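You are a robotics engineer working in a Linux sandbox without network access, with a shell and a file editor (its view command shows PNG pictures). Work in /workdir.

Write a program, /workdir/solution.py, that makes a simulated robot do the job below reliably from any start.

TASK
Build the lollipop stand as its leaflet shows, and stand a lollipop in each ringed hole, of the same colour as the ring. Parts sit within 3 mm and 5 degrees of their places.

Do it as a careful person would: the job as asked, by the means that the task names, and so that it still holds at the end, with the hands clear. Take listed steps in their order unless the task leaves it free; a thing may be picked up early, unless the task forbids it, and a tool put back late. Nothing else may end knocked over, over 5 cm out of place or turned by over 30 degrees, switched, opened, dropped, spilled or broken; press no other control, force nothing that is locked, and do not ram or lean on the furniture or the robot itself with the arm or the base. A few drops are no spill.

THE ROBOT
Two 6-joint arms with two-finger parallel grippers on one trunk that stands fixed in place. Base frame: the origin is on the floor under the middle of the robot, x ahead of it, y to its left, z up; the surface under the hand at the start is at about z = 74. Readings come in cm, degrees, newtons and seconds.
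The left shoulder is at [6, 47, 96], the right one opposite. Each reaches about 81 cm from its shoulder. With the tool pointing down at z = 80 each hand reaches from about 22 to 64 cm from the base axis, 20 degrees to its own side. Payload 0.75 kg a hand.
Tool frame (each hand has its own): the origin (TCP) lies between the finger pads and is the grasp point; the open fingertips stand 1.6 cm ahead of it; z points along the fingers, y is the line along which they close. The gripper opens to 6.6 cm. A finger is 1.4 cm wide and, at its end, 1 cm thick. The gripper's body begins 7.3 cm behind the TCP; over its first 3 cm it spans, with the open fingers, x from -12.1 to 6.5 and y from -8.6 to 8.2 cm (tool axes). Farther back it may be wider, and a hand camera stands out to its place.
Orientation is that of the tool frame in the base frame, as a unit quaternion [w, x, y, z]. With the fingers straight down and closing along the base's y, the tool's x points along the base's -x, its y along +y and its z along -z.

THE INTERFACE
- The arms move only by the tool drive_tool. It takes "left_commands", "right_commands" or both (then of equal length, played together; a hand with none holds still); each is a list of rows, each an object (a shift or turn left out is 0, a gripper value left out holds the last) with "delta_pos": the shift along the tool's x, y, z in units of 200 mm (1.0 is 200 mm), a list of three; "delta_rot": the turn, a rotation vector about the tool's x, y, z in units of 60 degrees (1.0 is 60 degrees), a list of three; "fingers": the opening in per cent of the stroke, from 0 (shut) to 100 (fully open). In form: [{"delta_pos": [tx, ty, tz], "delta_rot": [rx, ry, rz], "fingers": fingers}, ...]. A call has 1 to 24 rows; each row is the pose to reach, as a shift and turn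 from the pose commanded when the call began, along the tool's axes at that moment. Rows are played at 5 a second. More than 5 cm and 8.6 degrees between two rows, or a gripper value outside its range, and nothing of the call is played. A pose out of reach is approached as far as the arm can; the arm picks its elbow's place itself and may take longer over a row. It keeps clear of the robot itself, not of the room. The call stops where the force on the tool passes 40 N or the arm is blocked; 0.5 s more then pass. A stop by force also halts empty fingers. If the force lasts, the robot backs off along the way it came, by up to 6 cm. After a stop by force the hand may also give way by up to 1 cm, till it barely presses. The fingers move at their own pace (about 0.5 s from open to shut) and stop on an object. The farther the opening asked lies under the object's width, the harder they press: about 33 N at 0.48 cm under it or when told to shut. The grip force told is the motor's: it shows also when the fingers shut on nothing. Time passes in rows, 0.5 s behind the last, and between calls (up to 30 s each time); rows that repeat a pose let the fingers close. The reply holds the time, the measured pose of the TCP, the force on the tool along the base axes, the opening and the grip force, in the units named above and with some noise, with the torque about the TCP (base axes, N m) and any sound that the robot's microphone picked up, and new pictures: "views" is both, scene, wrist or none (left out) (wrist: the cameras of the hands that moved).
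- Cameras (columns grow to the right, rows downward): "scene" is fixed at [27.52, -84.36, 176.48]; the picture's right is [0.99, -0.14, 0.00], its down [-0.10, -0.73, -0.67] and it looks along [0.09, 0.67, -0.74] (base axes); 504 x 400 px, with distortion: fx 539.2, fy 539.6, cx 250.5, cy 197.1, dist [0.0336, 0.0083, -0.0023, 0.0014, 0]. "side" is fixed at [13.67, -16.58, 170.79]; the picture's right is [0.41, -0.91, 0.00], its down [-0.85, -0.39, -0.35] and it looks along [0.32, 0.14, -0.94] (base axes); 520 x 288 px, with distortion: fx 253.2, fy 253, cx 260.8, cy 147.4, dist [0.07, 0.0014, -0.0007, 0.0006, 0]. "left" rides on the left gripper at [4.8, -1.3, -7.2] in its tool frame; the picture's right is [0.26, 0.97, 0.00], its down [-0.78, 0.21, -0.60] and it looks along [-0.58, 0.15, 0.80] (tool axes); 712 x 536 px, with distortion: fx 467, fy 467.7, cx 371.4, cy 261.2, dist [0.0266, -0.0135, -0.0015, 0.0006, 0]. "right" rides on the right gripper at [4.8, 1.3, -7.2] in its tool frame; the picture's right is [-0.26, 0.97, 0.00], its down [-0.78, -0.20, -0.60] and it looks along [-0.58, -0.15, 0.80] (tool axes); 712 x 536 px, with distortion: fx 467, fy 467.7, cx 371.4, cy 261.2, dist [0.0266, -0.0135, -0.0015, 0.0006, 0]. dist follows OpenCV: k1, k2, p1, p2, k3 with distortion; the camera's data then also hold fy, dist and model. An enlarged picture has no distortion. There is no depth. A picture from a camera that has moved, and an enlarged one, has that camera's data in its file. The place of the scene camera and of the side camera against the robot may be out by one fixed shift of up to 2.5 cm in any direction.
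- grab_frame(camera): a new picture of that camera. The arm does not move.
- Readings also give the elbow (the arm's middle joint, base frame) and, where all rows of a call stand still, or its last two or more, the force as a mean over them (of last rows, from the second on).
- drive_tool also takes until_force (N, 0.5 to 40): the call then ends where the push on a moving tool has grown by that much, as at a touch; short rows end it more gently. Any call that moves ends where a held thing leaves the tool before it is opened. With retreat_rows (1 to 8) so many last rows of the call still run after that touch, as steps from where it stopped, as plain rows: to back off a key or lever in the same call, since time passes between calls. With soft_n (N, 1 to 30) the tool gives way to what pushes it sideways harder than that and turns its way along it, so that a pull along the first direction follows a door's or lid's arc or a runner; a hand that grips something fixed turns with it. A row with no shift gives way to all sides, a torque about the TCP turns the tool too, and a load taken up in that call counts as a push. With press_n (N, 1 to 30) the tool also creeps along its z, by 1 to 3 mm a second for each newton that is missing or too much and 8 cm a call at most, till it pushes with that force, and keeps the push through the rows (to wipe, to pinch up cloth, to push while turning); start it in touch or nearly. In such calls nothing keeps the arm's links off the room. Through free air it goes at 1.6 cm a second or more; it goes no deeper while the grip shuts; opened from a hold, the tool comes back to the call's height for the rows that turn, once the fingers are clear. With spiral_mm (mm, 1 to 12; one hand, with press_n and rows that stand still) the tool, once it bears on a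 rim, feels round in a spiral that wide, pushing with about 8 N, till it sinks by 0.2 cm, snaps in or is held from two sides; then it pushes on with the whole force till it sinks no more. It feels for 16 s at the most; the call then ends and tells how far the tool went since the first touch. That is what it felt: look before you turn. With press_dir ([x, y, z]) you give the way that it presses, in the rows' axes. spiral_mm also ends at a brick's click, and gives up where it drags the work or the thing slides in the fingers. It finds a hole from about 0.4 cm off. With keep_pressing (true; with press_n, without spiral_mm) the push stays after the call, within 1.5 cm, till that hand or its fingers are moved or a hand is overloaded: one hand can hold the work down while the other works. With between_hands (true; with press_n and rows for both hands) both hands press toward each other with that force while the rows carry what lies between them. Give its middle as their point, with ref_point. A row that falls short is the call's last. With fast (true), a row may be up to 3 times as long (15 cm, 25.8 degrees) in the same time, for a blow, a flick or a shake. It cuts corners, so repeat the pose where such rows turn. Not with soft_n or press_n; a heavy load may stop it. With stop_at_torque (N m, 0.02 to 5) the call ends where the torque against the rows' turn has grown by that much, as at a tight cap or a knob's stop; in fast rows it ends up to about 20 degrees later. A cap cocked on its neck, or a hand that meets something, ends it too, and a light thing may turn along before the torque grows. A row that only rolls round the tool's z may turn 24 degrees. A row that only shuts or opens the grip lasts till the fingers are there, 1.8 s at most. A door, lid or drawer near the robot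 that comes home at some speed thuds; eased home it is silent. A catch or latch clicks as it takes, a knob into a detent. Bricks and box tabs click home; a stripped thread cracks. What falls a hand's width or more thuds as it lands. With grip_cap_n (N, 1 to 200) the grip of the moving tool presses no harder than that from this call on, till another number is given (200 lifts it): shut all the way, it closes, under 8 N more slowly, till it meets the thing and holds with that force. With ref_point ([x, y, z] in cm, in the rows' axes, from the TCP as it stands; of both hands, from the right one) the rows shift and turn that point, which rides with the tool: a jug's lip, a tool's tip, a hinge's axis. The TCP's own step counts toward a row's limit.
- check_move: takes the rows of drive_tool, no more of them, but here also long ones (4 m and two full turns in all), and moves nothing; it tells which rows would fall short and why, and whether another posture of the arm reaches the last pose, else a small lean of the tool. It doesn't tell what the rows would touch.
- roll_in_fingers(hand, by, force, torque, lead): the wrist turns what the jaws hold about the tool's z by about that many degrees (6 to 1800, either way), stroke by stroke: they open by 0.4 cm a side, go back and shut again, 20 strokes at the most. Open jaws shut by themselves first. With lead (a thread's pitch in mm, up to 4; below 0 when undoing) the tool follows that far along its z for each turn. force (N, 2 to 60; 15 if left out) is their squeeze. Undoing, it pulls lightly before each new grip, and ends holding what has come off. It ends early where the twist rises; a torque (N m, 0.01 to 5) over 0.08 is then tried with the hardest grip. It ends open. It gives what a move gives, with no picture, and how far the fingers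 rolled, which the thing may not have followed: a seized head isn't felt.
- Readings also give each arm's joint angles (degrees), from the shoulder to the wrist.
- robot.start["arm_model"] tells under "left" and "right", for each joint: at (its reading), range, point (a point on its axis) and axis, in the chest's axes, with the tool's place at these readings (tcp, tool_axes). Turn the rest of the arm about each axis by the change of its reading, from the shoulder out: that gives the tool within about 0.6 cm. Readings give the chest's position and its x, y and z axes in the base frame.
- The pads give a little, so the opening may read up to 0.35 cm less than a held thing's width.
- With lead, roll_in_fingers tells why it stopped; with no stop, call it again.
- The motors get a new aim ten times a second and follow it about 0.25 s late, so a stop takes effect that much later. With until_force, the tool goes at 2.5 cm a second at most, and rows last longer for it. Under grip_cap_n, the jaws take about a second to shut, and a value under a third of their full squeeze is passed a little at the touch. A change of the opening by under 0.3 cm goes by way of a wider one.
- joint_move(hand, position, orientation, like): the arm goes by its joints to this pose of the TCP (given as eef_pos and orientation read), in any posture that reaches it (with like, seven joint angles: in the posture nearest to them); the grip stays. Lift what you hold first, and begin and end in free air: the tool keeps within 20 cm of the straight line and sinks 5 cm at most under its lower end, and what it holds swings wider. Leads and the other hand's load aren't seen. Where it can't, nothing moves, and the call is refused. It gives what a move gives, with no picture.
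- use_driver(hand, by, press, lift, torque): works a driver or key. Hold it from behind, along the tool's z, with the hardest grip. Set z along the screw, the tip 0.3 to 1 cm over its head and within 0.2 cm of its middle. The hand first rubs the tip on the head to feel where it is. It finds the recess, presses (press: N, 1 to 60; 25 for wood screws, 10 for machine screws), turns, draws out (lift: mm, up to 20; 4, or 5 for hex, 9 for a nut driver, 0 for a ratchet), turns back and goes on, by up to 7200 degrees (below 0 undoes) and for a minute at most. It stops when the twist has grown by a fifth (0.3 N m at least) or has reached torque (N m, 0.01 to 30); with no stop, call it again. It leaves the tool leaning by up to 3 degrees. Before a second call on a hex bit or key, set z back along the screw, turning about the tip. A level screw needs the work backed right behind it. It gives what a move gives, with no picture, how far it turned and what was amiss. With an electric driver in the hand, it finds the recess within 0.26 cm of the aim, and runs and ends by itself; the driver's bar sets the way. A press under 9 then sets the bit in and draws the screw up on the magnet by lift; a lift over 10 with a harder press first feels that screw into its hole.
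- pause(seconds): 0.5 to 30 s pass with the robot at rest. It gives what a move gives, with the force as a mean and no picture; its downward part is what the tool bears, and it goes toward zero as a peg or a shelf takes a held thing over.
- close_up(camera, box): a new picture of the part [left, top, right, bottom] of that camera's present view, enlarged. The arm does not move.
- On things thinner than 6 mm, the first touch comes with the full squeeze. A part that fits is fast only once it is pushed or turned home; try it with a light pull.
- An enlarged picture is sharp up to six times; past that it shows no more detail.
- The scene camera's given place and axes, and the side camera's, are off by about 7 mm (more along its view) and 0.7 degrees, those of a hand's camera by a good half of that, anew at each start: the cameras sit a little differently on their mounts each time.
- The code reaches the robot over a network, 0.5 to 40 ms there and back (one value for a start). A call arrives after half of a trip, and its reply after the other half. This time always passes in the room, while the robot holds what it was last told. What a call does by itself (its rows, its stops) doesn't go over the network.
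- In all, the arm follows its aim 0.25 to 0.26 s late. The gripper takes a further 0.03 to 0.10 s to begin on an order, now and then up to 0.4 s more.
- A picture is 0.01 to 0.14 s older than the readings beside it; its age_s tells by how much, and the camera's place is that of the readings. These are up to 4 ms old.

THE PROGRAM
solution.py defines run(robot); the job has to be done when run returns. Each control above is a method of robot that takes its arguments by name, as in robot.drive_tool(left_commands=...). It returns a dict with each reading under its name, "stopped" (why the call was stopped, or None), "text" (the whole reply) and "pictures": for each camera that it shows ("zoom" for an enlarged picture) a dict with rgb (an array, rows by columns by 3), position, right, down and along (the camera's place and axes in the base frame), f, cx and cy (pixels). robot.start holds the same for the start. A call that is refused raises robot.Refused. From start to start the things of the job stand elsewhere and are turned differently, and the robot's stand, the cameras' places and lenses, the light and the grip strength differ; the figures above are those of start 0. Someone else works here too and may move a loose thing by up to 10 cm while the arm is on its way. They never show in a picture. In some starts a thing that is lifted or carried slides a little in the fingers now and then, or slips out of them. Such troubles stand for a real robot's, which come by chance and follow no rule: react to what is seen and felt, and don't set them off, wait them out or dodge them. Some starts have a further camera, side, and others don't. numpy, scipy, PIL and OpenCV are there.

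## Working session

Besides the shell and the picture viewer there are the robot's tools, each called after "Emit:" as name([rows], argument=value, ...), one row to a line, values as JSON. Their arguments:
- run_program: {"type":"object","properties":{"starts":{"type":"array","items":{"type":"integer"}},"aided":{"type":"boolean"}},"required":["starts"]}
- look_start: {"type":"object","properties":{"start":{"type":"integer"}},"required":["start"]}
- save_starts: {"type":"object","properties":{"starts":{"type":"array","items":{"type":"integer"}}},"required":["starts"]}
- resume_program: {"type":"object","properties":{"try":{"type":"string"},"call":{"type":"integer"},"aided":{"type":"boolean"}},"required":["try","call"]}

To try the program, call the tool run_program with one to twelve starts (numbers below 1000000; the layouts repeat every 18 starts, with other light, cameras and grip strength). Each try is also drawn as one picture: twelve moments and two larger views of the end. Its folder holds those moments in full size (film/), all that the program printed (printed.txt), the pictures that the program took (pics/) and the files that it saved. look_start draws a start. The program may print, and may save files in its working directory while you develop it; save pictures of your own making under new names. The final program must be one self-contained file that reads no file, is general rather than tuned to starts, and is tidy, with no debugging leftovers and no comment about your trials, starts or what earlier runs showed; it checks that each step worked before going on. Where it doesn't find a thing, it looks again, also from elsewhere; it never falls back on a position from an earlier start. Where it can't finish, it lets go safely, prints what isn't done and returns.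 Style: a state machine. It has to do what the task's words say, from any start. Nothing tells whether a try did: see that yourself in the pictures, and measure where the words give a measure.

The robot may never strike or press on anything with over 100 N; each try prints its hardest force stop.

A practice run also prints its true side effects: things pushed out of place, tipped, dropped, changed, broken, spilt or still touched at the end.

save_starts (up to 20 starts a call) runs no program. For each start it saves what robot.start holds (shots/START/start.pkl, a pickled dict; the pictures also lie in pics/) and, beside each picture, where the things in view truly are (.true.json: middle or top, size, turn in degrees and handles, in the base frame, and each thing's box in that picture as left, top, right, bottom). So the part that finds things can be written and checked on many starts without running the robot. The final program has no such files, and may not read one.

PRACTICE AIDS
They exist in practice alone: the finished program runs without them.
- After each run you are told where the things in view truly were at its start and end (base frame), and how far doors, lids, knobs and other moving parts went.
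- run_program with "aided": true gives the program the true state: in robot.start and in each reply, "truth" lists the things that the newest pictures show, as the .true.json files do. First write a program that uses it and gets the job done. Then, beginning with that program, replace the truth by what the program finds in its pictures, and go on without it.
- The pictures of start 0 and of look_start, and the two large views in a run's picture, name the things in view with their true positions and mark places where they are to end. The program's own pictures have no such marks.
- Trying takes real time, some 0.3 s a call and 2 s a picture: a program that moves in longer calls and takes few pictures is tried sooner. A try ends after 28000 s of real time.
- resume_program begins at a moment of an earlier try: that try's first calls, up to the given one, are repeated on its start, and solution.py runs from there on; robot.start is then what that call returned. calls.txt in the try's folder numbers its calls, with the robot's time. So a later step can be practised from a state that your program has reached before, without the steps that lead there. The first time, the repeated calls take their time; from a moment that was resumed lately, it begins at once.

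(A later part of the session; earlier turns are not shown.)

```bash
cd /workdir; cat src/d_vision.py src/e_parts.py
```

```text
# ---------------------------------------------------------------- pictures

# hue, hue tolerance, and least and most saturation of each colour
TINTS = {
    'red': (-2, 15, 0.36, 2), 'orange': (25, 13, 0.44, 2), 'yellow': (49, 14, 0.36, 2),
    'green': (120, 40, 0.18, 2), 'blue': (210, 24, 0.28, 2), 'purple': (263, 26, 0.24, 2),
    'pink': (-28, 18, 0.16, 2), 'brown': (18, 14, 0.22, 0.48), 'wood': (28, 16, 0.22, 0.62),
    'print': (22, 32, 0.40, 2),
}


def hue_saturation(rgb):
    a = rgb[..., 0] - (rgb[..., 1] + rgb[..., 2]) / 2
    b = (rgb[..., 1] - rgb[..., 2]) * 0.866
    return np.degrees(np.arctan2(b, a)), np.hypot(a, b) / (rgb.max(-1) + 12)


def likeness(hue, saturation, colour):
    """How much pixels look like a colour, from 0 to 1."""
    middle, tolerance, least, most = TINTS[colour]
    by_hue = np.clip(2.5 - 2 * np.abs(wrap(hue - middle)) / tolerance, 0, 1)
    return by_hue * np.clip(0.5 + np.minimum(1.5 * (saturation / least - 1), 8 * (most - saturation)), 0, 1)


def white_balance(rgb):
    """Channel gains that turn the bright, nearly colourless parts of a picture grey."""
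    pixels = np.asarray(rgb, np.float32)[::4, ::4].reshape(-1, 3)
    level = pixels.mean(1)
    pixels = pixels[(level > 0.6 * np.percentile(level, 90)) & (pixels.max(1) < 250)]
    gains = np.ones(3, np.float32)
    for limit in (0.3, 0.15, 0.1):
        grey = pixels[hue_saturation(pixels * gains)[1] < limit]
        if len(grey) > 50:
            gains = np.median(grey.mean(1, keepdims=True) / (grey + 1), axis=0).astype(np.float32)
    return gains / gains.mean()


def told_pose(picture):
    axes = np.column_stack([picture['right'], picture['down'], picture['along']])
    return pose(Rotation.from_matrix(axes).as_matrix(), picture['position'])


def finger_corners(side, gap):
    """Corners of one finger's hull in the tool frame."""
    sections = ((1.6, 0.5, 0.0, 0.2), (-3.6, 2.5, 0.45, 2.45), (-4.8, 3.0, 0.0, 2.5))
    return np.array([(sx * half, side * (gap / 2 + y), z)
                     for z, half, *ys in sections for y in ys for sx in (-1, 1)])


class View:
    """A picture with its lens and the camera's pose; a hand's view also knows where its fingers are."""

    def __init__(self, picture, at, gains=None, mount=None, gap=None):
        gains = white_balance(picture['rgb']) if gains is None else gains
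        self.rgb = cv2.GaussianBlur(np.asarray(picture['rgb'], np.float32) * gains, (0, 0), 0.7)
        self.height, self.width = self.rgb.shape[:2]
        self.focal = np.array([picture['f'], picture.get('fy', picture['f'])])
        self.centre = np.array([picture['cx'], picture['cy']])
        self.dist = np.asarray(picture.get('dist', np.zeros(5)), float)
        self.at, self.mount, self.gap = at, mount, gap
        self.arm = self.joints = self.tint = None
        self.clear = np.zeros((self.height, self.width), np.uint8)
        self.clear[3:-3, 3:-3] = 1
        if mount is not None:
            for side in (-1, 1):
                self.hide(self.pixels(apply(inv(mount), finger_corners(side, gap))), 4)

    def hide(self, pixels, margin):
        hull = cv2.convexHull(np.round(pixels).astype(np.int32))
        cv2.fillConvexPoly(self.clear, hull, 0)
        cv2.polylines(self.clear, [hull], True, 0, 2 * margin)

    def pixels(self, points):
        """Projects points given in the camera's frame."""
        xy = np.clip(points[..., :2] / np.maximum(points[..., 2:], 0.2), -6, 6)
        x, y = xy[..., 0], xy[..., 1]
        k1, k2, p1, p2, k3 = self.dist
        r2 = np.minimum(x * x + y * y, 1.5)
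        radial = 1 + r2 * (k1 + r2 * (k2 + r2 * k3))
        u = x * radial + 2 * p1 * x * y + p2 * (r2 + 2 * x * x)
        v = y * radial + 2 * p2 * x * y + p1 * (r2 + 2 * y * y)
        return np.stack([u, v], -1) * self.focal + self.centre

    def local(self, T):
        return inv(self.at) @ T

    def project(self, points):
        return self.pixels(apply(inv(self.at), points))

    def rays(self, pixels):
        K = np.array([[self.focal[0], 0, self.centre[0]], [0, self.focal[1], self.centre[1]], [0, 0, 1]])
        xy = cv2.undistortPoints(np.asarray(pixels, float).reshape(-1, 1, 2), K, self.dist).reshape(-1, 2)
        rays = np.column_stack([xy, np.ones(len(xy))]) @ self.at[:3, :3].T
        return (rays / np.linalg.norm(rays, axis=1, keepdims=True)).reshape(np.shape(pixels)[:-1] + (3,))

    def on_level(self, pixels, z):
        """Where the pixels' rays meet the level plane at height z."""
        rays, eye = self.rays(pixels), self.at[:3, 3]
        return eye + rays * ((z - eye[2]) / np.minimum(rays[..., 2:], -0.02))

    def sample(self, pixels):
        """Colours at the pixels, and whether each is in plain view."""
        shape = pixels.shape[:-1]
        grid = pixels.reshape(shape[0], -1, 2).astype(np.float32)
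        colours = cv2.remap(self.rgb, grid, None, cv2.INTER_LINEAR, borderMode=cv2.BORDER_REPLICATE)
        seen = cv2.remap(self.clear, grid, None, cv2.INTER_NEAREST)
        return colours.reshape(shape + (3,)), seen.reshape(shape) > 0

    def colours_at(self, points):
        """Colours of points in the room, and whether each is in plain view."""
        local = apply(inv(self.at), points)
        colours, seen = self.sample(self.pixels(local))
        return colours, seen & (local[..., 2] > 1)

    def shows(self, points, slant=90):
        return self.colours_at(points)[1] & (angle_between(self.at[:3, 3] - points, UP) < slant)

    def mask(self, colour):
        """The pixels of a colour, in a picture of half the size."""
        if self.tint is None:
            self.tint = hue_saturation(self.rgb[::2, ::2])
        return ((likeness(*self.tint, colour) > 0.5) & (self.clear[::2, ::2] > 0)).astype(np.uint8)


# ---------------------------------------------------------------- fitting outlines to pictures

@dataclass
class Edge:
    """Points along a part of a thing's outline; the cue tells how its inner side looks."""
    name: str
    cue: str
    points: np.ndarray
    along: np.ndarray
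    outward: np.ndarray

    def without(self, dropped):
        return Edge(self.name, self.cue, self.points[~dropped], self.along[~dropped], self.outward[~dropped])


def line_edge(name, cue, a, b, outward, count):
    a, b = np.asarray(a, float), np.asarray(b, float)
    points = a + (np.arange(count)[:, None] + 0.5) / count * (b - a)
    return Edge(name, cue, points, np.tile(unit(b - a), (count, 1)), np.tile(outward, (count, 1)))


def arc_edge(name, cue, centre, radius, count, axes=np.eye(3), span=(0, 360)):
    angles = np.radians(span[0] + (np.arange(count)[:, None] + 0.5) / count * (span[1] - span[0]))
    radial = np.cos(angles) * axes[:, 0] + np.sin(angles) * axes[:, 1]
    return Edge(name, cue, centre + radius * radial, np.cross(axes[:, 2], radial), radial)


def insideness(colours, cue):
    if cue in TINTS:
        return likeness(*hue_saturation(colours), cue)
    if cue == 'white':
        return 2.5 * np.log(colours.min(-1) + 25)
    return (4 if cue == 'light' else -3) * np.log(colours.mean(-1) + 25)


def seek_edge(view, T, edge, reach):
    """Looks for an edge across its projection: pixels found, their normals, and which were seen and found."""
    points = apply(T, edge.points)
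    pixels = view.pixels(points)
    along = view.pixels(points + 0.01 * edge.along @ T[:3, :3].T) - pixels
    outward = view.pixels(points + 0.01 * edge.outward @ T[:3, :3].T) - pixels
    normals = along[:, ::-1] * [1, -1] / (np.linalg.norm(along, axis=1, keepdims=True) + 1e-9)
    normals *= np.where(np.sum(normals * outward, 1) < 0, -1, 1)[:, None]
    steps = np.arange(-round(2 * reach) - 6, round(2 * reach) + 7) / 2
    colours, clear = view.sample(pixels[:, None] + steps[:, None] * normals[:, None])
    inside = insideness(colours, edge.cue)
    offsets = steps[6:-6]
    drop = np.minimum(inside[:, 3:-9] - inside[:, 9:-3], 1) * (clear[:, 3:-9] & clear[:, 9:-3])
    best = np.argmax(drop * (1 - 0.4 * (offsets / reach) ** 2), 1)
    rows = np.arange(len(best))
    contrast = np.linalg.norm(colours[:, 2:] - colours[:, :-2], axis=2)
    near = best[:, None] + 5 + np.arange(-3, 4)
    peak = near[rows, np.argmax(contrast[rows[:, None], near], 1)]
    a, b, c = (contrast[rows, peak + k] for k in (-1, 0, 1))
    offset = steps[peak + 1] + 0.5 * np.clip(0.5 * (a - c) / np.minimum(a - 2 * b + c, -1e-6), -1, 1)
    seen = clear[:, len(steps) // 2] & (points[:, 2] > 1)
    return pixels + offset[:, None] * normals, normals, seen, seen & (drop[rows, best] > 0.22)


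@dataclass
class Fit:
    """A fitted pose, its information matrix and, for each named edge, the points in all, seen and matched."""
    pose: np.ndarray
    information: np.ndarray
    counts: dict

    def total(self, names):
        rows = [row for name, row in self.counts.items() if not names or name in names]
        return np.sum(rows, axis=0) if rows else np.zeros(3)

    def matched(self, *names):
        return int(self.total(names)[2])

    def share(self, *names):
        _, seen, matched = self.total(names)
        return matched / max(seen, 1)


def doubt(turn, move, about=np.eye(4)):
    """The covariance of a pose that may be out by `turn` and `move` in a frame that is given relative to it."""
    R, p = about[:3, :3], about[:3, 3]
    spreads = np.block([[R, np.zeros((3, 3))], [np.radians(np.cross(p, R.T).T), R]])
    spreads = spreads * np.r_[np.broadcast_to(turn, 3), np.broadcast_to(move, 3)]
    return spreads @ spreads.T


def fit_outline(outline, views, guess, covariance, reaches, slack=2.0, start=None):
    """Moves a thing from a guessed pose, as far as its covariance allows, onto its edges in the views.

    outline(eye) lists its edges as seen from a point; reaches are the search widths in pixels, round by round.
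    """
    prior = np.linalg.inv(covariance)
    T, information, counts = guess if start is None else start, prior, {}
    for reach in reaches:
        finds = []
        for view in views:
            local = view.local(T)
            edges = [edge for edge in outline(inv(local)[:3, 3]) if len(edge.points)]
            names = np.concatenate([[edge.name] * len(edge.points) for edge in edges])
            points = np.concatenate([edge.points for edge in edges])
            sought = [np.concatenate(column) for column in zip(*(seek_edge(view, local, e, reach) for e in edges))]
            finds.append((view, names, points, *sought))
        scale = max(0.5 * slack, reach / 4)
        for _ in range(4):
            information, tallies = prior.copy(), []
            pull = -prior @ to_twist(inv(guess) @ T)
            for view, names, points, pixels, normals, seen, found in finds:
                local = view.local(T)
                P = apply(local, points)
                miss = np.sum((view.pixels(P) - pixels) * normals, 1)
                n = normals * view.focal / P[:, 2:]
                n = np.column_stack([n, -np.sum(n * P[:, :2], 1) / P[:, 2]]) @ local[:3, :3]
                J = np.column_stack([np.radians(np.cross(points, n)), n])
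                weights = found * 0.25 / (scale ** 2 + miss ** 2)
                information += J.T @ (J * weights[:, None])
                pull -= J.T @ (weights * miss)
                tallies.append((names, np.column_stack([np.ones(len(miss)), seen, found & (np.abs(miss) < slack)])))
            T = T @ from_twist(np.linalg.solve(information, pull))
        counts = {}
        for names, tally in tallies:
            for name in set(names):
                counts[name] = counts.get(name, 0) + tally[names == name].sum(0)
    return Fit(T, information, counts)


# ---------------------------------------------------------------- the parts

TABLE = 74.0
RING_RADIUS = 1.35
PAD = 0.65  # how far the middle of the finger pads lies ahead of the tool's origin
SPINS = pose(rz(np.arange(0, 360, 10)))


def rod_edges(name, cue, eye, radius, low, high, count, ends):
    """The silhouette of a rod along z: its two sides and the named ends."""
    axes = rz(heading(eye))
    spread = math.degrees(math.acos(min(radius / max(norm(eye[:2]), 1e-6), 1)))
    edges = []
    for side in (-1, 1):
        outward = axes @ rz(side * spread)[:, 0]
        edges.append(line_edge(name, cue, radius * outward + low * UP, radius * outward + high * UP, outward, count))
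    for z, sense in ((low, -1), (high, 1)):
        if z in ends:
            span = (spread, 360 - spread) if (eye[2] - z) * sense > 0 else (-spread, spread)
            edges.append(arc_edge(ends[z], cue, z * UP, radius, round(4 + 12 * radius), axes, span))
            edges[-1].outward = edges[-1].outward + sense * UP
    return edges


def passes_rod(eye, points, radius, low, high):
    """Whether the lines of sight to the points go through a rod along z."""
    rays = points - eye
    limits = np.sort((np.array([low, high]) - eye[2]) / (rays[:, 2:] + 1e-9), 1)
    nearest = -rays[:, :2] @ eye[:2] / (np.sum(rays[:, :2] ** 2, 1) + 1e-9)
    return norm(eye[:2] + rays[:, :2] * np.clip(nearest, *limits.T)[:, None]) < radius


def pitch(direction):
    """How far a direction in the tool frame is turned from the fingers toward the side that the camera looks at."""
    return np.degrees(np.arctan2(-direction[..., 0], direction[..., 2]))


@dataclass
class Hold:
    """Where the pads take a part, its width there, how far they open for it, and how far they may be askew."""
    points: list
    width: float
    opening: float
    cost: float = 0.0
    skew: float = 3.5
    for_seat: bool = True

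    @property
    def release(self):
        return self.width + 1.1


class Part:
    """A thing on the table: where it is, how it looks, the room that it takes and how it is held.

    `turns` leave it the same, `depth` is how far it goes into its seat, `resting` is how it lies on a level.
    """
    blocks, holds, turns, depth, resting = (), (), np.eye(4)[None], 0.0, None

    def __init__(self, name):
        self.name, self.pose = name, None

    def skew(self, closing):
        """How far a closing line, given in the part's frame, is from square to its faces."""
        return 90 - np.abs(90 - angle_between(closing, (1, 0, 0)))

    def grips(self, at, hold):
        """Its poses in the tool frame for all the ways to take it with a level closing line."""
        level_axis = at[:3, np.argmin(np.abs(at[2, :2]))]
        R = tool_axes(*grid(heading(level_axis) + np.arange(0, 360, 10), np.arange(-72, 73, 4), [180]))
        R = np.swapaxes(R, 1, 2) @ at[:3, :3]
        R = R[self.skew(R[:, 1]) < hold.skew]
        return np.concatenate([pose(R, PAD * UP - R @ point) for point in np.array(hold.points)])

    def solids(self, at=None):
        return [block(self.pose if at is None else at, *sizes) for sizes in self.blocks]

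    def spheres(self):
        """Spheres (x, y, z, radius) that stand for the part while it is carried."""
        rows = []
        for *spans, radius in self.blocks:
            size = max(radius, 0.7)
            inset = size - radius
            steps = [np.linspace(a + inset, b - inset, math.ceil((b - a) / 2.5) + 1) if b - a > 2 * inset
                     else [(a + b) / 2] for a, b in spans]
            rows += [(*point, size) for point in itertools.product(*steps)]
        return np.array(rows)


class Board(Part):
    """A drilled board; its frame lies in the middle of the top, x toward the back, y to the left."""
    size, rings, holes = (), {}, ()

    def __init__(self, name):
        super().__init__(name)
        x, y = self.size[0] / 2, self.size[1] / 2
        self.blocks = (((-x, x), (-y, y), (-self.size[2], 0), 0.0),)
        self.edges = [arc_edge(colour, colour, np.r_[xy, 0], RING_RADIUS, 36) for colour, xy in self.rings.items()]
        for s in (-1, 1):
            self.edges.append(line_edge('rim', 'light', (s * x, -y, 0), (s * x, y, 0), (s, 0, 0), 40))
            self.edges.append(line_edge('rim', 'light', (-x, s * y, 0), (x, s * y, 0), (0, s, 0), round(4 * x)))

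    def outline(self, eye):
        return self.edges

    def is_seen(self, fit):
        return (fit.matched(*self.rings) > 40 and fit.share(*self.rings) > 0.5
                and fit.matched('rim') > 20 and fit.share('rim') > 0.4)


class Base(Board):
    size = (12.0, 22.0, 2.6)
    rings = {'orange': (-3.7, -7.5), 'green': (-3.7, -2.5), 'yellow': (-3.7, 2.5), 'red': (-3.7, 7.5)}
    holes = ((3.5, 8.6), (3.5, -8.6))


class Shelf(Board):
    size = (4.8, 20.4, 1.8)
    rings = {'pink': (-0.8, -5.0), 'blue': (-0.8, 0.0), 'purple': (-0.8, 5.0)}
    holes = ((0.0, 8.6), (0.0, -8.6))
    slot = (1.5, 0.0)
    depth, resting = 1.5, shift(z=1.8)
    holds = [Hold([(0, y, -0.55) for y in (0, -2.5, 2.5, -5, 5)], 4.8, opening, cost)
             for opening, cost in ((6.4, 0), (5.5, 1.5))]

    def grip_cost(self, held):
        return (norm(held[:, :3, 3] - PAD * UP) / 3.5) ** 2 + (pitch(-held[:, :3, 2]) / 50) ** 2


class Rod(Part):
    """A part that is round about its z axis."""
    turns = SPINS

    def skew(self, closing):
        return np.abs(90 - angle_between(closing, UP))


class Post(Rod):
    """A rod with a pin at each end; its frame lies in its middle, z along it."""
    radius, half, pin_radius, pin = 1.0, 3.5, 0.5, 1.5
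    blocks = (((0, 0), (0, 0), (-2.8, 2.8), 1.05), ((0, 0), (0, 0), (-4.6, 4.6), 0.5))
    depth, resting, turns = 1.5, pose(ry(90), UP), np.concatenate([SPINS, SPINS @ pose(rx(180))])
    holds = [Hold([(0, 0, 2.0), (0, 0, -2.0)], 2.0, opening, cost) for opening, cost in ((3.7, 0), (2.7, 1.5))]

    def grip_cost(self, held):
        return ((pitch(held[:, :3, 3] - PAD * UP) - 20) / 70) ** 2

    def outline(self, eye):
        end = self.half + self.pin - 0.05
        body = rod_edges('body', 'wood', eye, self.radius, -self.half, self.half, 24,
                         {-self.half: 'shoulder', self.half: 'shoulder'})
        pins = rod_edges('pin', 'wood', eye, self.pin_radius, self.half, end, 6, {end: 'pin'})
        pins += rod_edges('pin', 'wood', eye, self.pin_radius, -end, -self.half, 6, {-end: 'pin'})
        return ([edge.without(passes_rod(eye, edge.points, self.pin_radius + 0.1, -end, end)) for edge in body]
                + [edge.without(passes_rod(eye, edge.points, self.radius + 0.1, -self.half, self.half))
                   for edge in pins])

    def is_seen(self, fit):
        return fit.matched() > 25 and fit.share() > 0.45


class Sign(Part):
    """A printed panel with a tab below; its frame lies in the middle of the panel's lower edge, x toward the back."""
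    half_width, height, half_tab, tab, half_thickness = 7.0, 10.6, 3.0, 1.7, 0.15
    blocks = (((0, 0), (-6.9, 6.9), (0.1, 10.5), 0.15), ((0, 0), (-2.9, 2.9), (-1.6, 0), 0.15))
    depth, holds = 1.7, [Hold([(0, y, 8.6) for y in (0, -2.5, 2.5, -5, 5)], 0.3, 2.6)]

    def grip_cost(self, held):
        return ((pitch(-held[:, :3, 2]) - 20) / 70) ** 2 + (apply(inv(held), [PAD * UP])[:, 0, 1] / 4) ** 2

    def outline(self, eye):
        w, h, t, d = self.half_width, self.height, self.half_tab, -self.tab
        lines = [('top', (-w, h), (w, h), (0, 1), 40), ('tab', (-t, d), (t, d), (0, -1), 18)]
        for s in (-1, 1):
            lines += [('side', (s * w, 0), (s * w, h), (s, 0), 30), ('foot', (s * t, 0), (s * w, 0), (0, -1), 12),
                      ('tab', (s * t, d), (s * t, 0), (s, 0), 5)]
        edges = []
        for name, a, b, outward, count in lines:
            facing = (eye[1:] - a) @ outward > 0
            x = self.half_thickness * np.sign(eye[0]) * (-1 if facing else 1)
            edges.append(line_edge(name, 'print', (x, *a), (x, *b), (x, *outward), count))
        return edges

    def is_seen(self, fit):
        return fit.matched() > 40 and fit.share('top', 'side', 'foot') > 0.4


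class Lollipop(Rod):
    """Its frame lies in the middle of the head, z pointing away from the stick."""
    radius, stick_radius, neck, length = 1.32, 0.19, 2.6, 7.5
    blocks = (((0, 0), (0, 0), (0, 0), 1.35), ((0, 0), (0, 0), (-7.3, -2), 0.25))
    depth, resting = 1.7, pose(ry(-81.3), 1.32 * UP)
    holds = [Hold([(0, 0, 0)], 2.64, 4.3, 0, 42), Hold([(0, 0, 0)], 2.64, 3.3, 1.5, 42),
             Hold([(0.3, 0, -3.5), (0.5, 0, -4.6)], 0.38, 1.5, 2.5, for_seat=False)]

    def __init__(self, colour):
        super().__init__(colour + ' lollipop')
        self.colour = colour

    def grip_cost(self, held):
        return ((pitch(-held[:, :3, 2]) - 57) / 120) ** 2 + (held[:, 1, 2] / 0.6) ** 2

    def head_outline(self, eye):
        share = min(self.radius ** 2 / (eye @ eye), 0.9)
        return [arc_edge('head', self.colour, eye * share, self.radius * math.sqrt(1 - share), 48,
                         turn_onto(UP, unit(eye)))]

    def outline(self, eye):
        head = self.head_outline(eye)[0]
        stick = rod_edges('stick', 'white', eye, self.stick_radius, -self.length, -self.neck - 0.2, 20,
                          {-self.length: 'tip'})
        return [head.without(head.points[:, 2] < -0.8 * self.radius),
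                *(edge.without(self.is_covered(eye, edge.points)) for edge in stick)]

    def is_covered(self, eye, points):
        """Whether the head or the wrapper's neck lies on the lines of sight to the points."""
        behind_head = norm(np.cross(unit(points - eye), eye)) < self.radius + 0.05
        return behind_head | passes_rod(eye, points, 0.5, -self.neck, -1)

    def is_seen(self, fit):
        return fit.matched('head') > 14 and fit.share('head') > 0.45
```

```bash
cd /workdir; cat src/f_arm.py src/g_finding.py
```

```text
# ---------------------------------------------------------------- an arm

FULL_GAP = 6.6
APPROACH, LIFT = 5.0, 4.0
NO_LOAD = np.zeros((0, 4))
# joint travel that surely gets a joint through its friction, and how far a moving joint trails its command
JOINT_SLACK = np.array([0.8, 1.4, 1.2, 1.0, 0.9, 1.0])
JOINT_TRAIL = np.array([0.22, 0.5, 0.5, 0.25, 0.35, 0.45])
JOINT_SAG = np.array([0.0, 0.35, -0.1, 0.0, 0.0, 0.0])
# how far each joint gives way, in degrees for a newton metre
JOINT_GIVE = np.array([1.0, 0.25, 0.25, 1.0, 1.2, 2.0])
# how far the joints' zeros, the arm's mounting and the camera's mounting may be out
ERROR_SPREAD = np.r_[[3.0] * 6, 0.4, 0.4, 0.01, [0.4] * 3, [0.4] * 3, [0.4] * 3]


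class Setback(Exception):
    """A step did not work."""


class Arm:
    """One arm with its gripper and camera. Joint angles are as read; poses are the calibrated, true ones."""

    def __init__(self, robot, name):
        start = robot.start
        self.robot, self.name = robot, name
        self.side = 1 if name == 'left' else -1
        self.geometry = start['arm_model'][name], np.array(start['chest position'])
        self.nominal = Chain(*self.geometry)
        self.take(start)
        self.command, self.in_step = self.read, True
        self.told_camera = inv(self.nominal.tool(self.read)) @ told_pose(self.picture)
        self.calibrate(np.zeros(len(ERROR_SPREAD)))
        self.gains = white_balance(self.picture['rgb'])
        self.lens = View(self.picture, np.eye(4), self.gains, self.camera, FULL_GAP)
        self.trail, self.lead = np.zeros((2, 6)), np.zeros(6)
        self.load = NO_LOAD

    def calibrate(self, errors):
        self.errors = errors
        self.chain = Chain(*self.geometry, errors[:12])
        self.camera = from_twist(errors[12:]) @ self.told_camera

    def take(self, reply):
        w, x, y, z = reply[self.name + '_orientation']
        told = pose(Rotation.from_quat([x, y, z, w]).as_matrix(), reply[self.name + '_eef_pos'])
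        self.read = self.nominal.joints(told)
        self.gap = reply[self.name + '_finger_gap']
        self.picture = reply['pictures'].get(self.name) if reply.get('pictures') else None

    @property
    def tool(self):
        return self.chain.tool(self.read)

    def view(self):
        if self.picture is None:
            self.picture = self.robot.grab_frame(camera=self.name)['pictures'][self.name]
        view = View(self.picture, self.tool @ self.camera, self.gains, self.camera, self.gap)
        view.arm, view.joints, self.picture = self.name, self.read, None
        return view

    # -- what it can reach

    def strain(self, q):
        """How awkward a posture is: 0 at ease, infinite beyond what the arm does well."""
        room = np.minimum(q - self.chain.low, self.chain.high - q).min(-1)
        elbow, wrist = q[..., 2] - self.chain.bend, q[..., 4]
        margins = np.stack([(room - 5) / 15, (elbow - 20) / 35, (wrist - 12) / 20, (108 - wrist) / 15], -1)
        strain = np.sum(np.maximum(1 - margins, 0) ** 2, -1)
        return np.where(np.all(margins > 0, -1), strain, np.inf)

    def spheres(self, q, gap=None, load=None):
        """Centres and radii of spheres that fill the arm and what it holds."""
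        elbow, wrist, T = self.chain.links(q)
        hand = np.vstack([hand_spheres(self.gap if gap is None else gap), self.load if load is None else load])
        links = [wrist + t * (elbow - wrist) for t in (0.15, 0.3, 0.45, 0.6, 0.8, 1.0)]
        links += [elbow + t * (self.chain.shoulder - elbow) for t in (0.2, 0.4, 0.6)]
        centres = np.concatenate([apply(T, hand[:, :3]), np.stack(links, -2)], -2)
        return centres, np.r_[hand[:, 3], [4.5] * len(links)]

    def solid(self, q=None):
        """The arm as an obstacle to the other one."""
        return Cloud(*self.spheres(self.read if q is None else q))

    def rate(self, poses, solids, gap=None, load=None):
        """Joint angles, strain and clearance for tool poses."""
        q = self.chain.joints(poses)
        strain = self.strain(q)
        room = np.full(strain.shape, -np.inf)
        within = np.isfinite(strain)
        if within.any():
            room[within] = clearance(*self.spheres(q[within], gap, load), solids)
        return q, strain, room

    def access(self, poses, solids, gap):
        """The cost of using tool poses, coming along the fingers and going straight up; infinite where it can't."""
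        costs = np.zeros(poses.shape[:-2])
        for weight, back, up in ((1, 0, 0), (0.3, APPROACH, 0), (0.3, 0, LIFT), (0.1, APPROACH / 2, 0)):
            left = np.isfinite(costs)
            _, strain, room = self.rate(shift(z=up) @ poses[left] @ shift(z=-back), solids, gap, NO_LOAD)
            costs[left] += weight * np.where(room > 0.1, strain + 2 * np.clip(1 - room, 0, 1) ** 2, np.inf)
        return costs

    def cheapest(self, poses, costs, solids, gap):
        """The least sum of the given cost and that of access, and the index of the pose that has it."""
        bounds = (costs + self.strain(self.chain.joints(poses))).ravel()
        order, best = np.argsort(bounds), (np.inf, 0)
        for first in range(0, min(len(order), 6000), 150):
            batch = order[first:first + 150]
            if not bounds[batch[0]] < best[0]:
                break
            sums = costs.ravel()[batch] + self.access(poses.reshape(-1, 4, 4)[batch], solids, gap)
            best = min(best, (sums.min(), batch[np.argmin(sums)]))
        return best[0], np.unravel_index(best[1], costs.shape)

    # -- moving

    def divide(self, path, step=4.2, turn=7.5):
        """The joint path after its first point, cut into pieces short enough for a row."""
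        pieces = []
        for a, b in zip(path, path[1:]):
            count = 1
            while True:
                T = self.nominal.tool(np.linspace(a, b, count + 1))
                twists = to_twist(inv(T[:-1]) @ T[1:])
                excess = max(norm(twists[:, :3]).max() / turn, norm(twists[:, 3:]).max() / step,
                             np.abs(b - a).max() / count / 12)
                if excess <= 1:
                    break
                count = math.ceil(count * excess)
            pieces.extend(np.linspace(a, b, count + 1)[1:])
        return np.array(pieces)

    def play(self, path, gap=None, look=False, **options):
        """Commands the joints along a path; a stop on the way is a setback."""
        steps = self.divide([self.command, *path])
        for first in range(0, len(steps), 24):
            part = steps[first:first + 24]
            twists = to_twist(inv(self.nominal.tool(self.command)) @ self.nominal.tool(part))
            rows = [{'delta_pos': (x[3:] / 20).tolist(), 'delta_rot': (x[:3] / 60).tolist()} for x in twists]
            if gap is not None:
                rows[0]['fingers'] = float(np.clip(100 * gap / FULL_GAP, 0, 100))
            views = 'wrist' if look and first + 24 >= len(steps) else 'none'
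            reply = self.robot.drive_tool(**{self.name + '_commands': rows}, views=views, **options)
            self.take(reply)
            self.command = part[-1]
            if reply['stopped'] or np.abs(self.command - self.read).max() > 12:
                self.command, self.in_step = self.read, False
                raise Setback(f"the {self.name} arm stopped: {reply['stopped'] or 'it fell short'}")

    def set_gap(self, gap, **options):
        self.play([self.command] * 2, gap, **options)

    def get_in_step(self):
        """After a stop the commanded pose is uncertain; a joint move sets it to the measured one."""
        T = self.nominal.tool(self.read)
        x, y, z, w = Rotation.from_matrix(T[:3, :3]).as_quat()
        self.take(self.robot.joint_move(hand=self.name, position=T[:3, 3].tolist(), orientation=[w, x, y, z]))
        self.command, self.in_step = self.read, True

    def route(self, goal, solids, gap):
        """A joint path to the goal that keeps clear of the solids, lifting the hand on the way where needed."""
        def is_clear(path):
            q = np.vstack([path[0], self.divide(path, 2.0, 6.0)])
            centres, radii = self.spheres(q, gap)
            room = clearance(centres, radii, solids)
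            way = np.r_[0, np.cumsum(norm(np.diff(centres[:, 0], axis=0)))]
            needed = np.minimum(np.minimum(room[0] + 0.15 * way, room[-1] + 0.15 * (way[-1] - way)) - 0.4, 2.5)
            within = np.all((q[1:] > self.chain.low + 2) & (q[1:] < self.chain.high - 2))
            return within and np.all(room > needed) and q[1:, 4].min() > 8

        def lifted(q, height):
            raised = self.chain.joints(shift(z=height) @ self.chain.tool(q))
            near = np.isfinite(self.strain(raised)) and np.abs(raised - q).max() < 60
            return raised if near else q + height * np.array([0, -1.3, 0.4, 0, 0, 0])

        start, chance = self.command, np.random.default_rng(0)
        if is_clear([start, goal]):
            return [goal]
        for a, b in sorted(itertools.product((0, 4, 9, 16, 25), repeat=2), key=sum)[1:]:
            path = [start, lifted(start, a), lifted(goal, b), goal]
            if is_clear(path):
                return path[1:]
        for _ in range(150):
            a, b = lifted(start, chance.uniform(0, 20)), lifted(goal, chance.uniform(0, 20))
            middle = (a + b) / 2 + chance.normal([0, -20, 10, 0, 0, 0], [15, 12, 15, 20, 10, 30])
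            if is_clear([start, a, middle, b, goal]):
                return [a, middle, b, goal]
        raise Setback(f'the {self.name} arm has no clear way')

    def travel(self, goal, solids, gap=None, look=False):
        """Goes to a posture through free air, easing off at the end."""
        wider = max(self.gap, gap or 0)
        path = [q - JOINT_SAG for q in self.route(goal, solids, wider)]
        steps = self.divide([self.command, *path])
        last = steps[-1] - (steps[-2] if len(steps) > 1 else self.command)
        self.play([*steps[:-1], *(steps[-1] - last * share for share in (0.35, 0.1, 0))], gap, look)
        if not self.in_step:
            self.get_in_step()

    def joints(self, T):
        q = self.chain.joints(T)
        if not np.all((q > self.chain.low + 1) & (q < self.chain.high - 1)) or q[..., 4].min() < 6:
            raise Setback(f'a pose is out of the reach of the {self.name} arm')
        return q

    def slide(self, T, step=1.0, **options):
        """Moves the tool along a straight line; the joints' friction is allowed for, but nothing is corrected."""
        count = max(2, math.ceil(norm(T[:3, 3] - self.tool[:3, 3]) / step))
        q = self.joints(np.array([blend(self.tool, T, t) for t in np.linspace(0, 1, count + 1)]))
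        if np.abs(np.diff(q, axis=0)).max() > 40:
            raise Setback(f'the wrist of the {self.name} arm would flip')
        lead = JOINT_TRAIL * np.clip((q[-1] - q[0]) / 0.5, -1, 1) - JOINT_SAG
        self.play([*(q[1:] + lead), q[-1] + lead], **options)

    def arrive(self, T, back, learn=0.7, **options):
        """Comes onto a pose from a little way back with every joint in motion, and learns how they trail."""
        goal = self.joints(T)
        way = self.joints(pose(p=back) @ T) - goal
        side = (way > -0.05).astype(int), np.arange(6)
        sense = 2 * side[0] - 1
        self.lead = self.trail[side] - sense * JOINT_TRAIL - JOINT_SAG
        self.play([goal + self.lead + (way + sense * JOINT_SLACK) * share for share in (1, 1, 1, 0.6, 0.3, 0.1, 0)], **options)
        self.trail[side] = np.clip(self.trail[side] + learn * (goal - self.read), -1.5, 1.5)

    def bear(self, T, forces, point):
        """Goes on from an arrival to a pose, and there bears on a point with one force after another."""
        goal = self.joints(T)
        moved = apply(self.chain.tool(goal + 0.01 * np.eye(6)) @ inv(T), [point])[:, 0] - point
        torques = np.asarray(forces, float) @ moved.T / math.radians(0.01) / 100
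        self.play(goal + self.lead + JOINT_GIVE * torques)

    def pictures(self, poses, points):
        """For each tool pose and point, whether it is in the picture beside the open fingers."""
        return self.lens.sample(self.lens.pixels(apply(inv(poses @ self.camera), points)))[1]

    def viewpoints(self, target, distance, leans, rolls=(0, 180)):
        """Tool poses from which the camera looks at the target."""
        ahead = heading(target - self.chain.shoulder)
        R = tool_axes(*grid(ahead + np.arange(-75, 76, 15), leans, rolls))
        sight = self.camera[:3, :3] @ unit([0, -0.12, 1])
        return pose(R, target - R @ (self.camera[:3, 3] + distance * sight))


# ---------------------------------------------------------------- finding things

LEAFLET_WIDTH, LEAFLET_LEAN = 42.0, 25.0


def patches(view, colour, bridge=1):
    """The convex outline, in pixels, of each patch of a colour; gaps of `bridge` pixels are closed."""
    mask = cv2.morphologyEx(view.mask(colour), cv2.MORPH_CLOSE, np.ones((int(bridge / 2) | 1,) * 2, np.uint8))
    contours = cv2.findContours(mask, cv2.RETR_EXTERNAL, cv2.CHAIN_APPROX_SIMPLE)[0]
    return [2.0 * cv2.convexHull(c)[:, 0] for c in contours if cv2.contourArea(c) >= 12]


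def find_board(board, view, level):
    """Finds a board by its rings, given the rough height of its top. The camera's pose may be well out."""
    spots = {}
    for colour in board.rings:
        circles = [cv2.minEnclosingCircle(view.on_level(outline, level)[:, :2].astype(np.float32))
                   for outline in patches(view, colour)]
        spots[colour] = [complex(*centre) for centre, radius in circles if 0.7 < radius / RING_RADIUS < 1.4]
    rings = {colour: complex(*xy) for colour, xy in board.rings.items()}
    guesses = {}
    for a, b in itertools.combinations(rings, 2):
        for p, q in itertools.product(spots[a], spots[b]):
            turn = (q - p) / (rings[b] - rings[a])
            if 0.8 < abs(turn) < 1.25:
                origin = p - turn * rings[a]
                hits = tuple((c, s) for c in rings for s in spots[c] if abs(origin + turn * rings[c] - s) < 1)
                guesses[hits] = pose(rz(np.angle(turn, deg=True)), (origin.real, origin.imag, level))
    for hits in sorted(guesses, key=len, reverse=True)[:3]:
        points = [(*board.rings[colour], 0) for colour, _ in hits]
        pixels = view.project([(spot.real, spot.imag, level) for _, spot in hits])

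        def misses(x):
            return np.r_[(view.project(apply(guesses[hits] @ from_twist(x), points)) - pixels).ravel(), x / 2]
        guess = guesses[hits] @ from_twist(least_squares(misses, np.zeros(6)).x)
        fit = fit_outline(board.outline, [view], guess, doubt(5, 2), (20, 12, 6, 3, 2), 1.2)
        if board.is_seen(fit):
            return fit
    return None


def showing(views, point, most=8):
    """The nearest views that have a point in plain view."""
    return sorted((view for view in views if view.shows(point[None])[0]),
                  key=lambda view: norm(view.at[:3, 3] - point))[:most]


def head_guesses(view, colour):
    """Where patches of a colour would be if they were lollipop heads."""
    guesses = []
    for outline in patches(view, colour, 0.7 * view.focal[0] / max(view.at[2, 3] - TABLE, 8)):
        corner = outline.min(0) - 2
        filled = np.zeros(np.int32(outline.max(0) - corner + 3)[::-1], np.uint8)
        cv2.fillConvexPoly(filled, np.int32(outline - corner), 1)
        _, radius, _, centre = cv2.minMaxLoc(cv2.distanceTransform(filled, cv2.DIST_L2, 5))
        ray = view.rays(corner + centre)
        point = view.at[:3, 3] + ray * view.focal[0] * Lollipop.radius / (radius + 0.5) / (ray @ view.at[:3, 2])
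        if abs(point[2] - TABLE - Lollipop.radius) < 0.25 * (view.at[2, 3] - point[2]):
            guesses.append(view.on_level(corner + centre, TABLE + Lollipop.radius))
        if TABLE + 2.5 < point[2] < TABLE + 22:
            guesses.append(point)
    return guesses


def stick_evidence(lollipop, views, head, directions):
    """How well the pictures show a white stick and a coloured neck going from the head in each direction."""
    steps = np.r_[1.8, 2.2, np.linspace(3.0, 7.2, 10), 8.1, 8.6]
    weights = np.r_[1.5, 1.5, np.ones(10), -1.5, -1.5]
    total, count = 0, 0
    for view in views:
        eye = view.at[:3, 3]
        points = head + directions[:, None] * steps[:, None]
        across = 0.42 * unit(np.cross(directions, head - eye))[:, None]
        (middle, seen), (left, _), (right, _) = (view.colours_at(points + k * across) for k in (0, -1, 1))
        ridge = np.log((middle.min(-1) + 10) / (np.maximum(left.min(-1), right.min(-1)) + 10))
        evidence = np.clip(ridge / 0.12, 0, 1)
        evidence[:, :2] = likeness(*hue_saturation(middle[:, :2]), lollipop.colour)
        seen &= norm(np.cross(unit(points - eye), head - eye)) > lollipop.radius + 0.1
        total = total + (evidence * seen) @ weights
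        count = count + seen @ np.maximum(weights, 0)
    return total / (count + 3)


def resting_stick(lollipop, views, head):
    """The likeliest direction of the stick of a lollipop at rest, and the evidence for it."""
    azimuth, dip = grid(np.arange(0, 360, 2.5), np.arange(-6, 91, 3))
    directions = (rz(azimuth) @ ry(dip))[..., 0]
    tips = head[2] + lollipop.length * directions[:, 2] - TABLE
    directions, dip, tips = directions[tips > -0.6], dip[tips > -0.6], tips[tips > -0.6]
    evidence = stick_evidence(lollipop, views, head, directions) + 0.15 * (tips < 0.5) + 0.35 * (dip == 90)
    return directions[np.argmax(evidence)], evidence.max()


def find_lollipop(lollipop, views, is_allowed):
    """Finds a lollipop at rest by its round head and its stick."""
    guesses = [guess for view in views for guess in head_guesses(view, lollipop.colour) if is_allowed(guess)]
    guesses.sort(key=lambda guess: -sum(norm(guess - other) < 1.2 for other in guesses))
    tried, best = [], (0, None)
    for guess in guesses:
        seeing = showing(views, guess, 6)
        if not seeing or len(tried) > 12 or any(norm(guess - other) < 1 for other in tried):
            continue
        fit = fit_outline(lollipop.head_outline, seeing, pose(p=guess), doubt(0.01, 1.5), (10, 6, 4, 3))
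        tried += [guess, fit.pose[:3, 3]]
        eye, head = seeing[0].at[:3, 3], fit.pose[:3, 3]
        sink = head[2] - TABLE - lollipop.radius
        if not lollipop.is_seen(fit) or not is_allowed(head) or sink < -0.04 * norm(eye - head):
            continue
        lying = sink < 0.02 * norm(eye - head)
        if lying:
            head = head - (eye - head) * sink / (eye - head)[2]
        direction, evidence = resting_stick(lollipop, seeing, head)
        score = fit.share() * evidence * min(len(seeing), 3) ** 0.5
        if evidence > 0.33 and score > best[0]:
            guess = pose(rz(heading(direction)) @ ry(-angle_between(direction, -UP)), head)
            spreads = ((3, 1, 0.01), (0.05, 0.3, 0.3)) if lying else ((2, 2, 0.01), 0.3)
            best = score, fit_outline(lollipop.outline, seeing, guess, doubt(*spreads), (4, 3, 2))
    return best[1]


class TableMap:
    """A grid of half-centimetre cells over the part of the table around the base."""

    def __init__(self, base, xs=(-18, 28), ys=(-52, 56)):
        self.frame = base @ shift(xs[0], ys[0], TABLE - base[2, 3])
        x, y = np.meshgrid(np.arange(0, xs[1] - xs[0], 0.5), np.arange(0, ys[1] - ys[0], 0.5))
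        self.points = apply(self.frame, np.stack([x, y, 0 * x], -1))

    def place(self, cell, angle, height=0.0):
        return self.frame @ pose(rz(angle), (cell[0] / 2, cell[1] / 2, height))

    def covers(self, points, margin=0.0):
        xy = apply(inv(self.frame), points)[..., :2]
        return np.all((xy > margin) & (xy < np.array(self.points.shape[1::-1]) / 2 - margin), -1)

    def share_of(self, colour, views, heights):
        """For each cell, how far the views agree that the colour fills these heights above it."""
        total, count = 0, 0
        for view, height in itertools.product(views, heights):
            colours, seen = view.colours_at(self.points + height * UP)
            total, count = total + seen * likeness(*hue_saturation(colours), colour), count + seen
        return (total / (count + 0.5 * len(heights))).astype(np.float32)

    def picture(self, views, height):
        """The median colour of each cell; NaN where no view shows it."""
        layers = []
        for view in views:
            colours, seen = view.colours_at(self.points + height * UP)
            seen &= angle_between(view.at[:3, 3] - self.points, UP) < 52
            layers.append(np.where(seen[..., None], colours, np.nan))
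        layers = np.sort(layers, 0)
        middle = np.sum(np.isfinite(layers), 0) // 2
        return np.take_along_axis(layers, middle[None], 0)[0]

    def strokes(self, shares, length, width, count):
        """The best places (cell, angle) of a stroke of this size that stands out from its surroundings."""
        half = math.ceil(length) + 6
        x, y = np.meshgrid(*[np.arange(-half, half + 1) / 2] * 2)
        angles = np.arange(0, 180, 5 if length > width else 180)
        responses = []
        for angle in np.radians(angles):
            along, across = x * math.cos(angle) + y * math.sin(angle), y * math.cos(angle) - x * math.sin(angle)
            outside = np.hypot(np.maximum(np.abs(along) - (length - width) / 2, 0), across) - width / 2
            inner, outer = outside < 0, (outside > 0.8) & (outside < 2.3)
            responses.append(cv2.filter2D(shares, -1, inner / inner.sum() - outer / outer.sum(),
                                          borderType=cv2.BORDER_CONSTANT))
        best, turns, found = np.max(responses, 0), np.argmax(responses, 0), []
        for _ in range(count):
            _, value, _, cell = cv2.minMaxLoc(best)
            if value > 0.15:
                found.append((cell, angles[turns[cell[::-1]]]))
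            cv2.circle(best, cell, 6, 0, -1)
        return found

    def clutter(self, views, known):
        """Solids for the holders, the leaflet and other bulky things, and a flat one for all that is not bare table."""
        picture = self.picture(views, 1.0)
        unseen = np.isnan(picture[..., 0])
        picture = np.where(unseen[..., None], np.nanmedian(picture, (0, 1)), picture)
        level = picture.mean(-1) / np.median(picture.mean(-1))
        dark, coloured = level < 0.7, hue_saturation(picture)[1] > 0.28
        apart = clearance(self.points[..., None, :], 0, known) > 3
        holders = Relief(self.frame, smoothed(dark & ~coloured, 2, 6), 2.05)
        bulky = Relief(self.frame, smoothed(smoothed((unseen | coloured) & apart, 1, 4), 9, 6), 4.5)
        marked = Relief(self.frame, (unseen | smoothed(dark | coloured, 5, 1)) & apart, 0)
        return [holders, bulky, self.leaflet(level, grown(unseen | coloured | smoothed(dark, 0, 2), 1.5))], marked

    def leaflet(self, level, hidden):
        """The leaning leaflet, found by the shadow line along its foot; failing that, a wall across the back."""
        first = round(0.6 * level.shape[1])
        sides = np.minimum(np.roll(level, 4, 1), np.roll(level, -3, 1))
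        shadow = cv2.dilate(np.clip((sides - level) / 0.15, 0, 1), np.ones((1, 3), np.uint8))
        evidence = np.where(hidden, 0, shadow - 0.4)[:, first:-4]
        _, best, _, (column, row) = cv2.minMaxLoc(cv2.blur(evidence, (2, round(2 * LEAFLET_WIDTH))))
        if best < 0.15:
            return block(self.place((first + 8, 0), 0), (0, 60), (-50, 150), (0, 27))
        half = LEAFLET_WIDTH / 2 + 0.5
        return block(self.place((first + column, row), 0) @ pose(ry(LEAFLET_LEAN)), (0, 30), (-half, half), (0, 31))


def disc(diameter):
    return cv2.getStructuringElement(cv2.MORPH_ELLIPSE, (round(2 * diameter) | 1,) * 2)


def grown(mask, margin):
    return cv2.dilate(np.uint8(mask), disc(2 * margin)) > 0


def smoothed(mask, hole, speck):
    """A table mask without the holes and the specks of up to these widths."""
    closed = cv2.morphologyEx(np.uint8(mask), cv2.MORPH_CLOSE, disc(hole))
    return cv2.morphologyEx(closed, cv2.MORPH_OPEN, disc(speck)) > 0


def find_posts(post, views, table, is_allowed):
    """Fits of the posts that stand in their holder or lie on the table, the best first."""
    standing = table.strokes(table.share_of('wood', views, (4, 6, 8)), 2, 2, 5)
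    lying = table.strokes(table.share_of('wood', views, (1,)), 8, 2, 3)
    guesses = [table.place(cell, 0, 2 + post.half) for cell, _ in standing]
    guesses += [table.place(cell, angle, post.radius) @ pose(ry(90)) for cell, angle in lying]
    fits = []
    for guess in guesses:
        seeing = showing(views, guess[:3, 3], 6)
        if seeing and is_allowed(guess[:3, 3]):
            turn = (1, 1, 0.01) if guess[2, 2] > 0.9 else (8, 1, 0.01)
            fit = fit_outline(post.outline, seeing, guess, doubt(turn, 0.7), (10, 6, 4, 3))
            if post.is_seen(fit) and all(norm(fit.pose[:3, 3] - other.pose[:3, 3]) > 2 for other in fits):
                fits.append(fit)
    return sorted(fits, key=lambda fit: -fit.share())


def find_sign(sign, views, table):
    """Finds the sign standing upright, with its printed face told from its plain back."""
    fits = []
    for cell, angle in table.strokes(table.share_of('print', views, (3.5, 5, 6.5, 11.8)), 2 * sign.half_width, 1.2, 3):
        guess = table.place(cell, angle - 90, 2.3)
        seeing = showing(views, apply(guess, (0, 0, 7)), 8)
        if seeing:
            fits.append(fit_outline(sign.outline, seeing, guess, doubt((0.5, 2, 5), (0.7, 1, 0.3)), (12, 8, 5, 3)))
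    return max((fit for fit in fits if sign.is_seen(fit)), key=Fit.matched, default=None)


def calibrate(arms, sightings, base):
    """Fits the arms' errors and the base's pose to views of the base; returns it and each view's misfit."""
    count = len(ERROR_SPREAD)
    groups = []
    for arm in arms:
        own = [(view, fit) for view, fit in sightings if view.arm == arm.name]
        spreads = [np.linalg.inv(fit.information) + np.diag([0.15] * 3 + [0.03] * 3) ** 2 for _, fit in own]
        groups.append((np.array([view.joints for view, _ in own]).reshape(-1, 6),
                       np.array([view.local(fit.pose) for view, fit in own]).reshape(-1, 4, 4),
                       np.array([np.linalg.inv(np.linalg.cholesky(s)) for s in spreads]).reshape(-1, 6, 6)))

    def placed(x):
        return base @ pose(rz(x[-1]), x[-4:-1])

    def misfits(x):
        rows = []
        for i, (arm, (q, seen, weights)) in enumerate(zip(arms, groups)):
            arm.calibrate(x[i * count:(i + 1) * count] * ERROR_SPREAD)
            if len(q):
                twists = to_twist(inv(arm.chain.tool(q) @ arm.camera @ seen) @ placed(x))
                rows.append((weights @ twists[..., None])[..., 0])
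        return np.vstack(rows)

    def residuals(x):
        misses = misfits(x).ravel()
        return np.r_[misses / (1 + (misses / 3) ** 2) ** 0.25, x[:-4], (placed(x)[2, 3] - TABLE - Base.size[2]) / 0.3]

    x = least_squares(residuals, np.r_[np.concatenate([arm.errors / ERROR_SPREAD for arm in arms]), [0] * 4]).x
    return placed(x), np.sqrt(np.mean(misfits(x) ** 2, 1))
```

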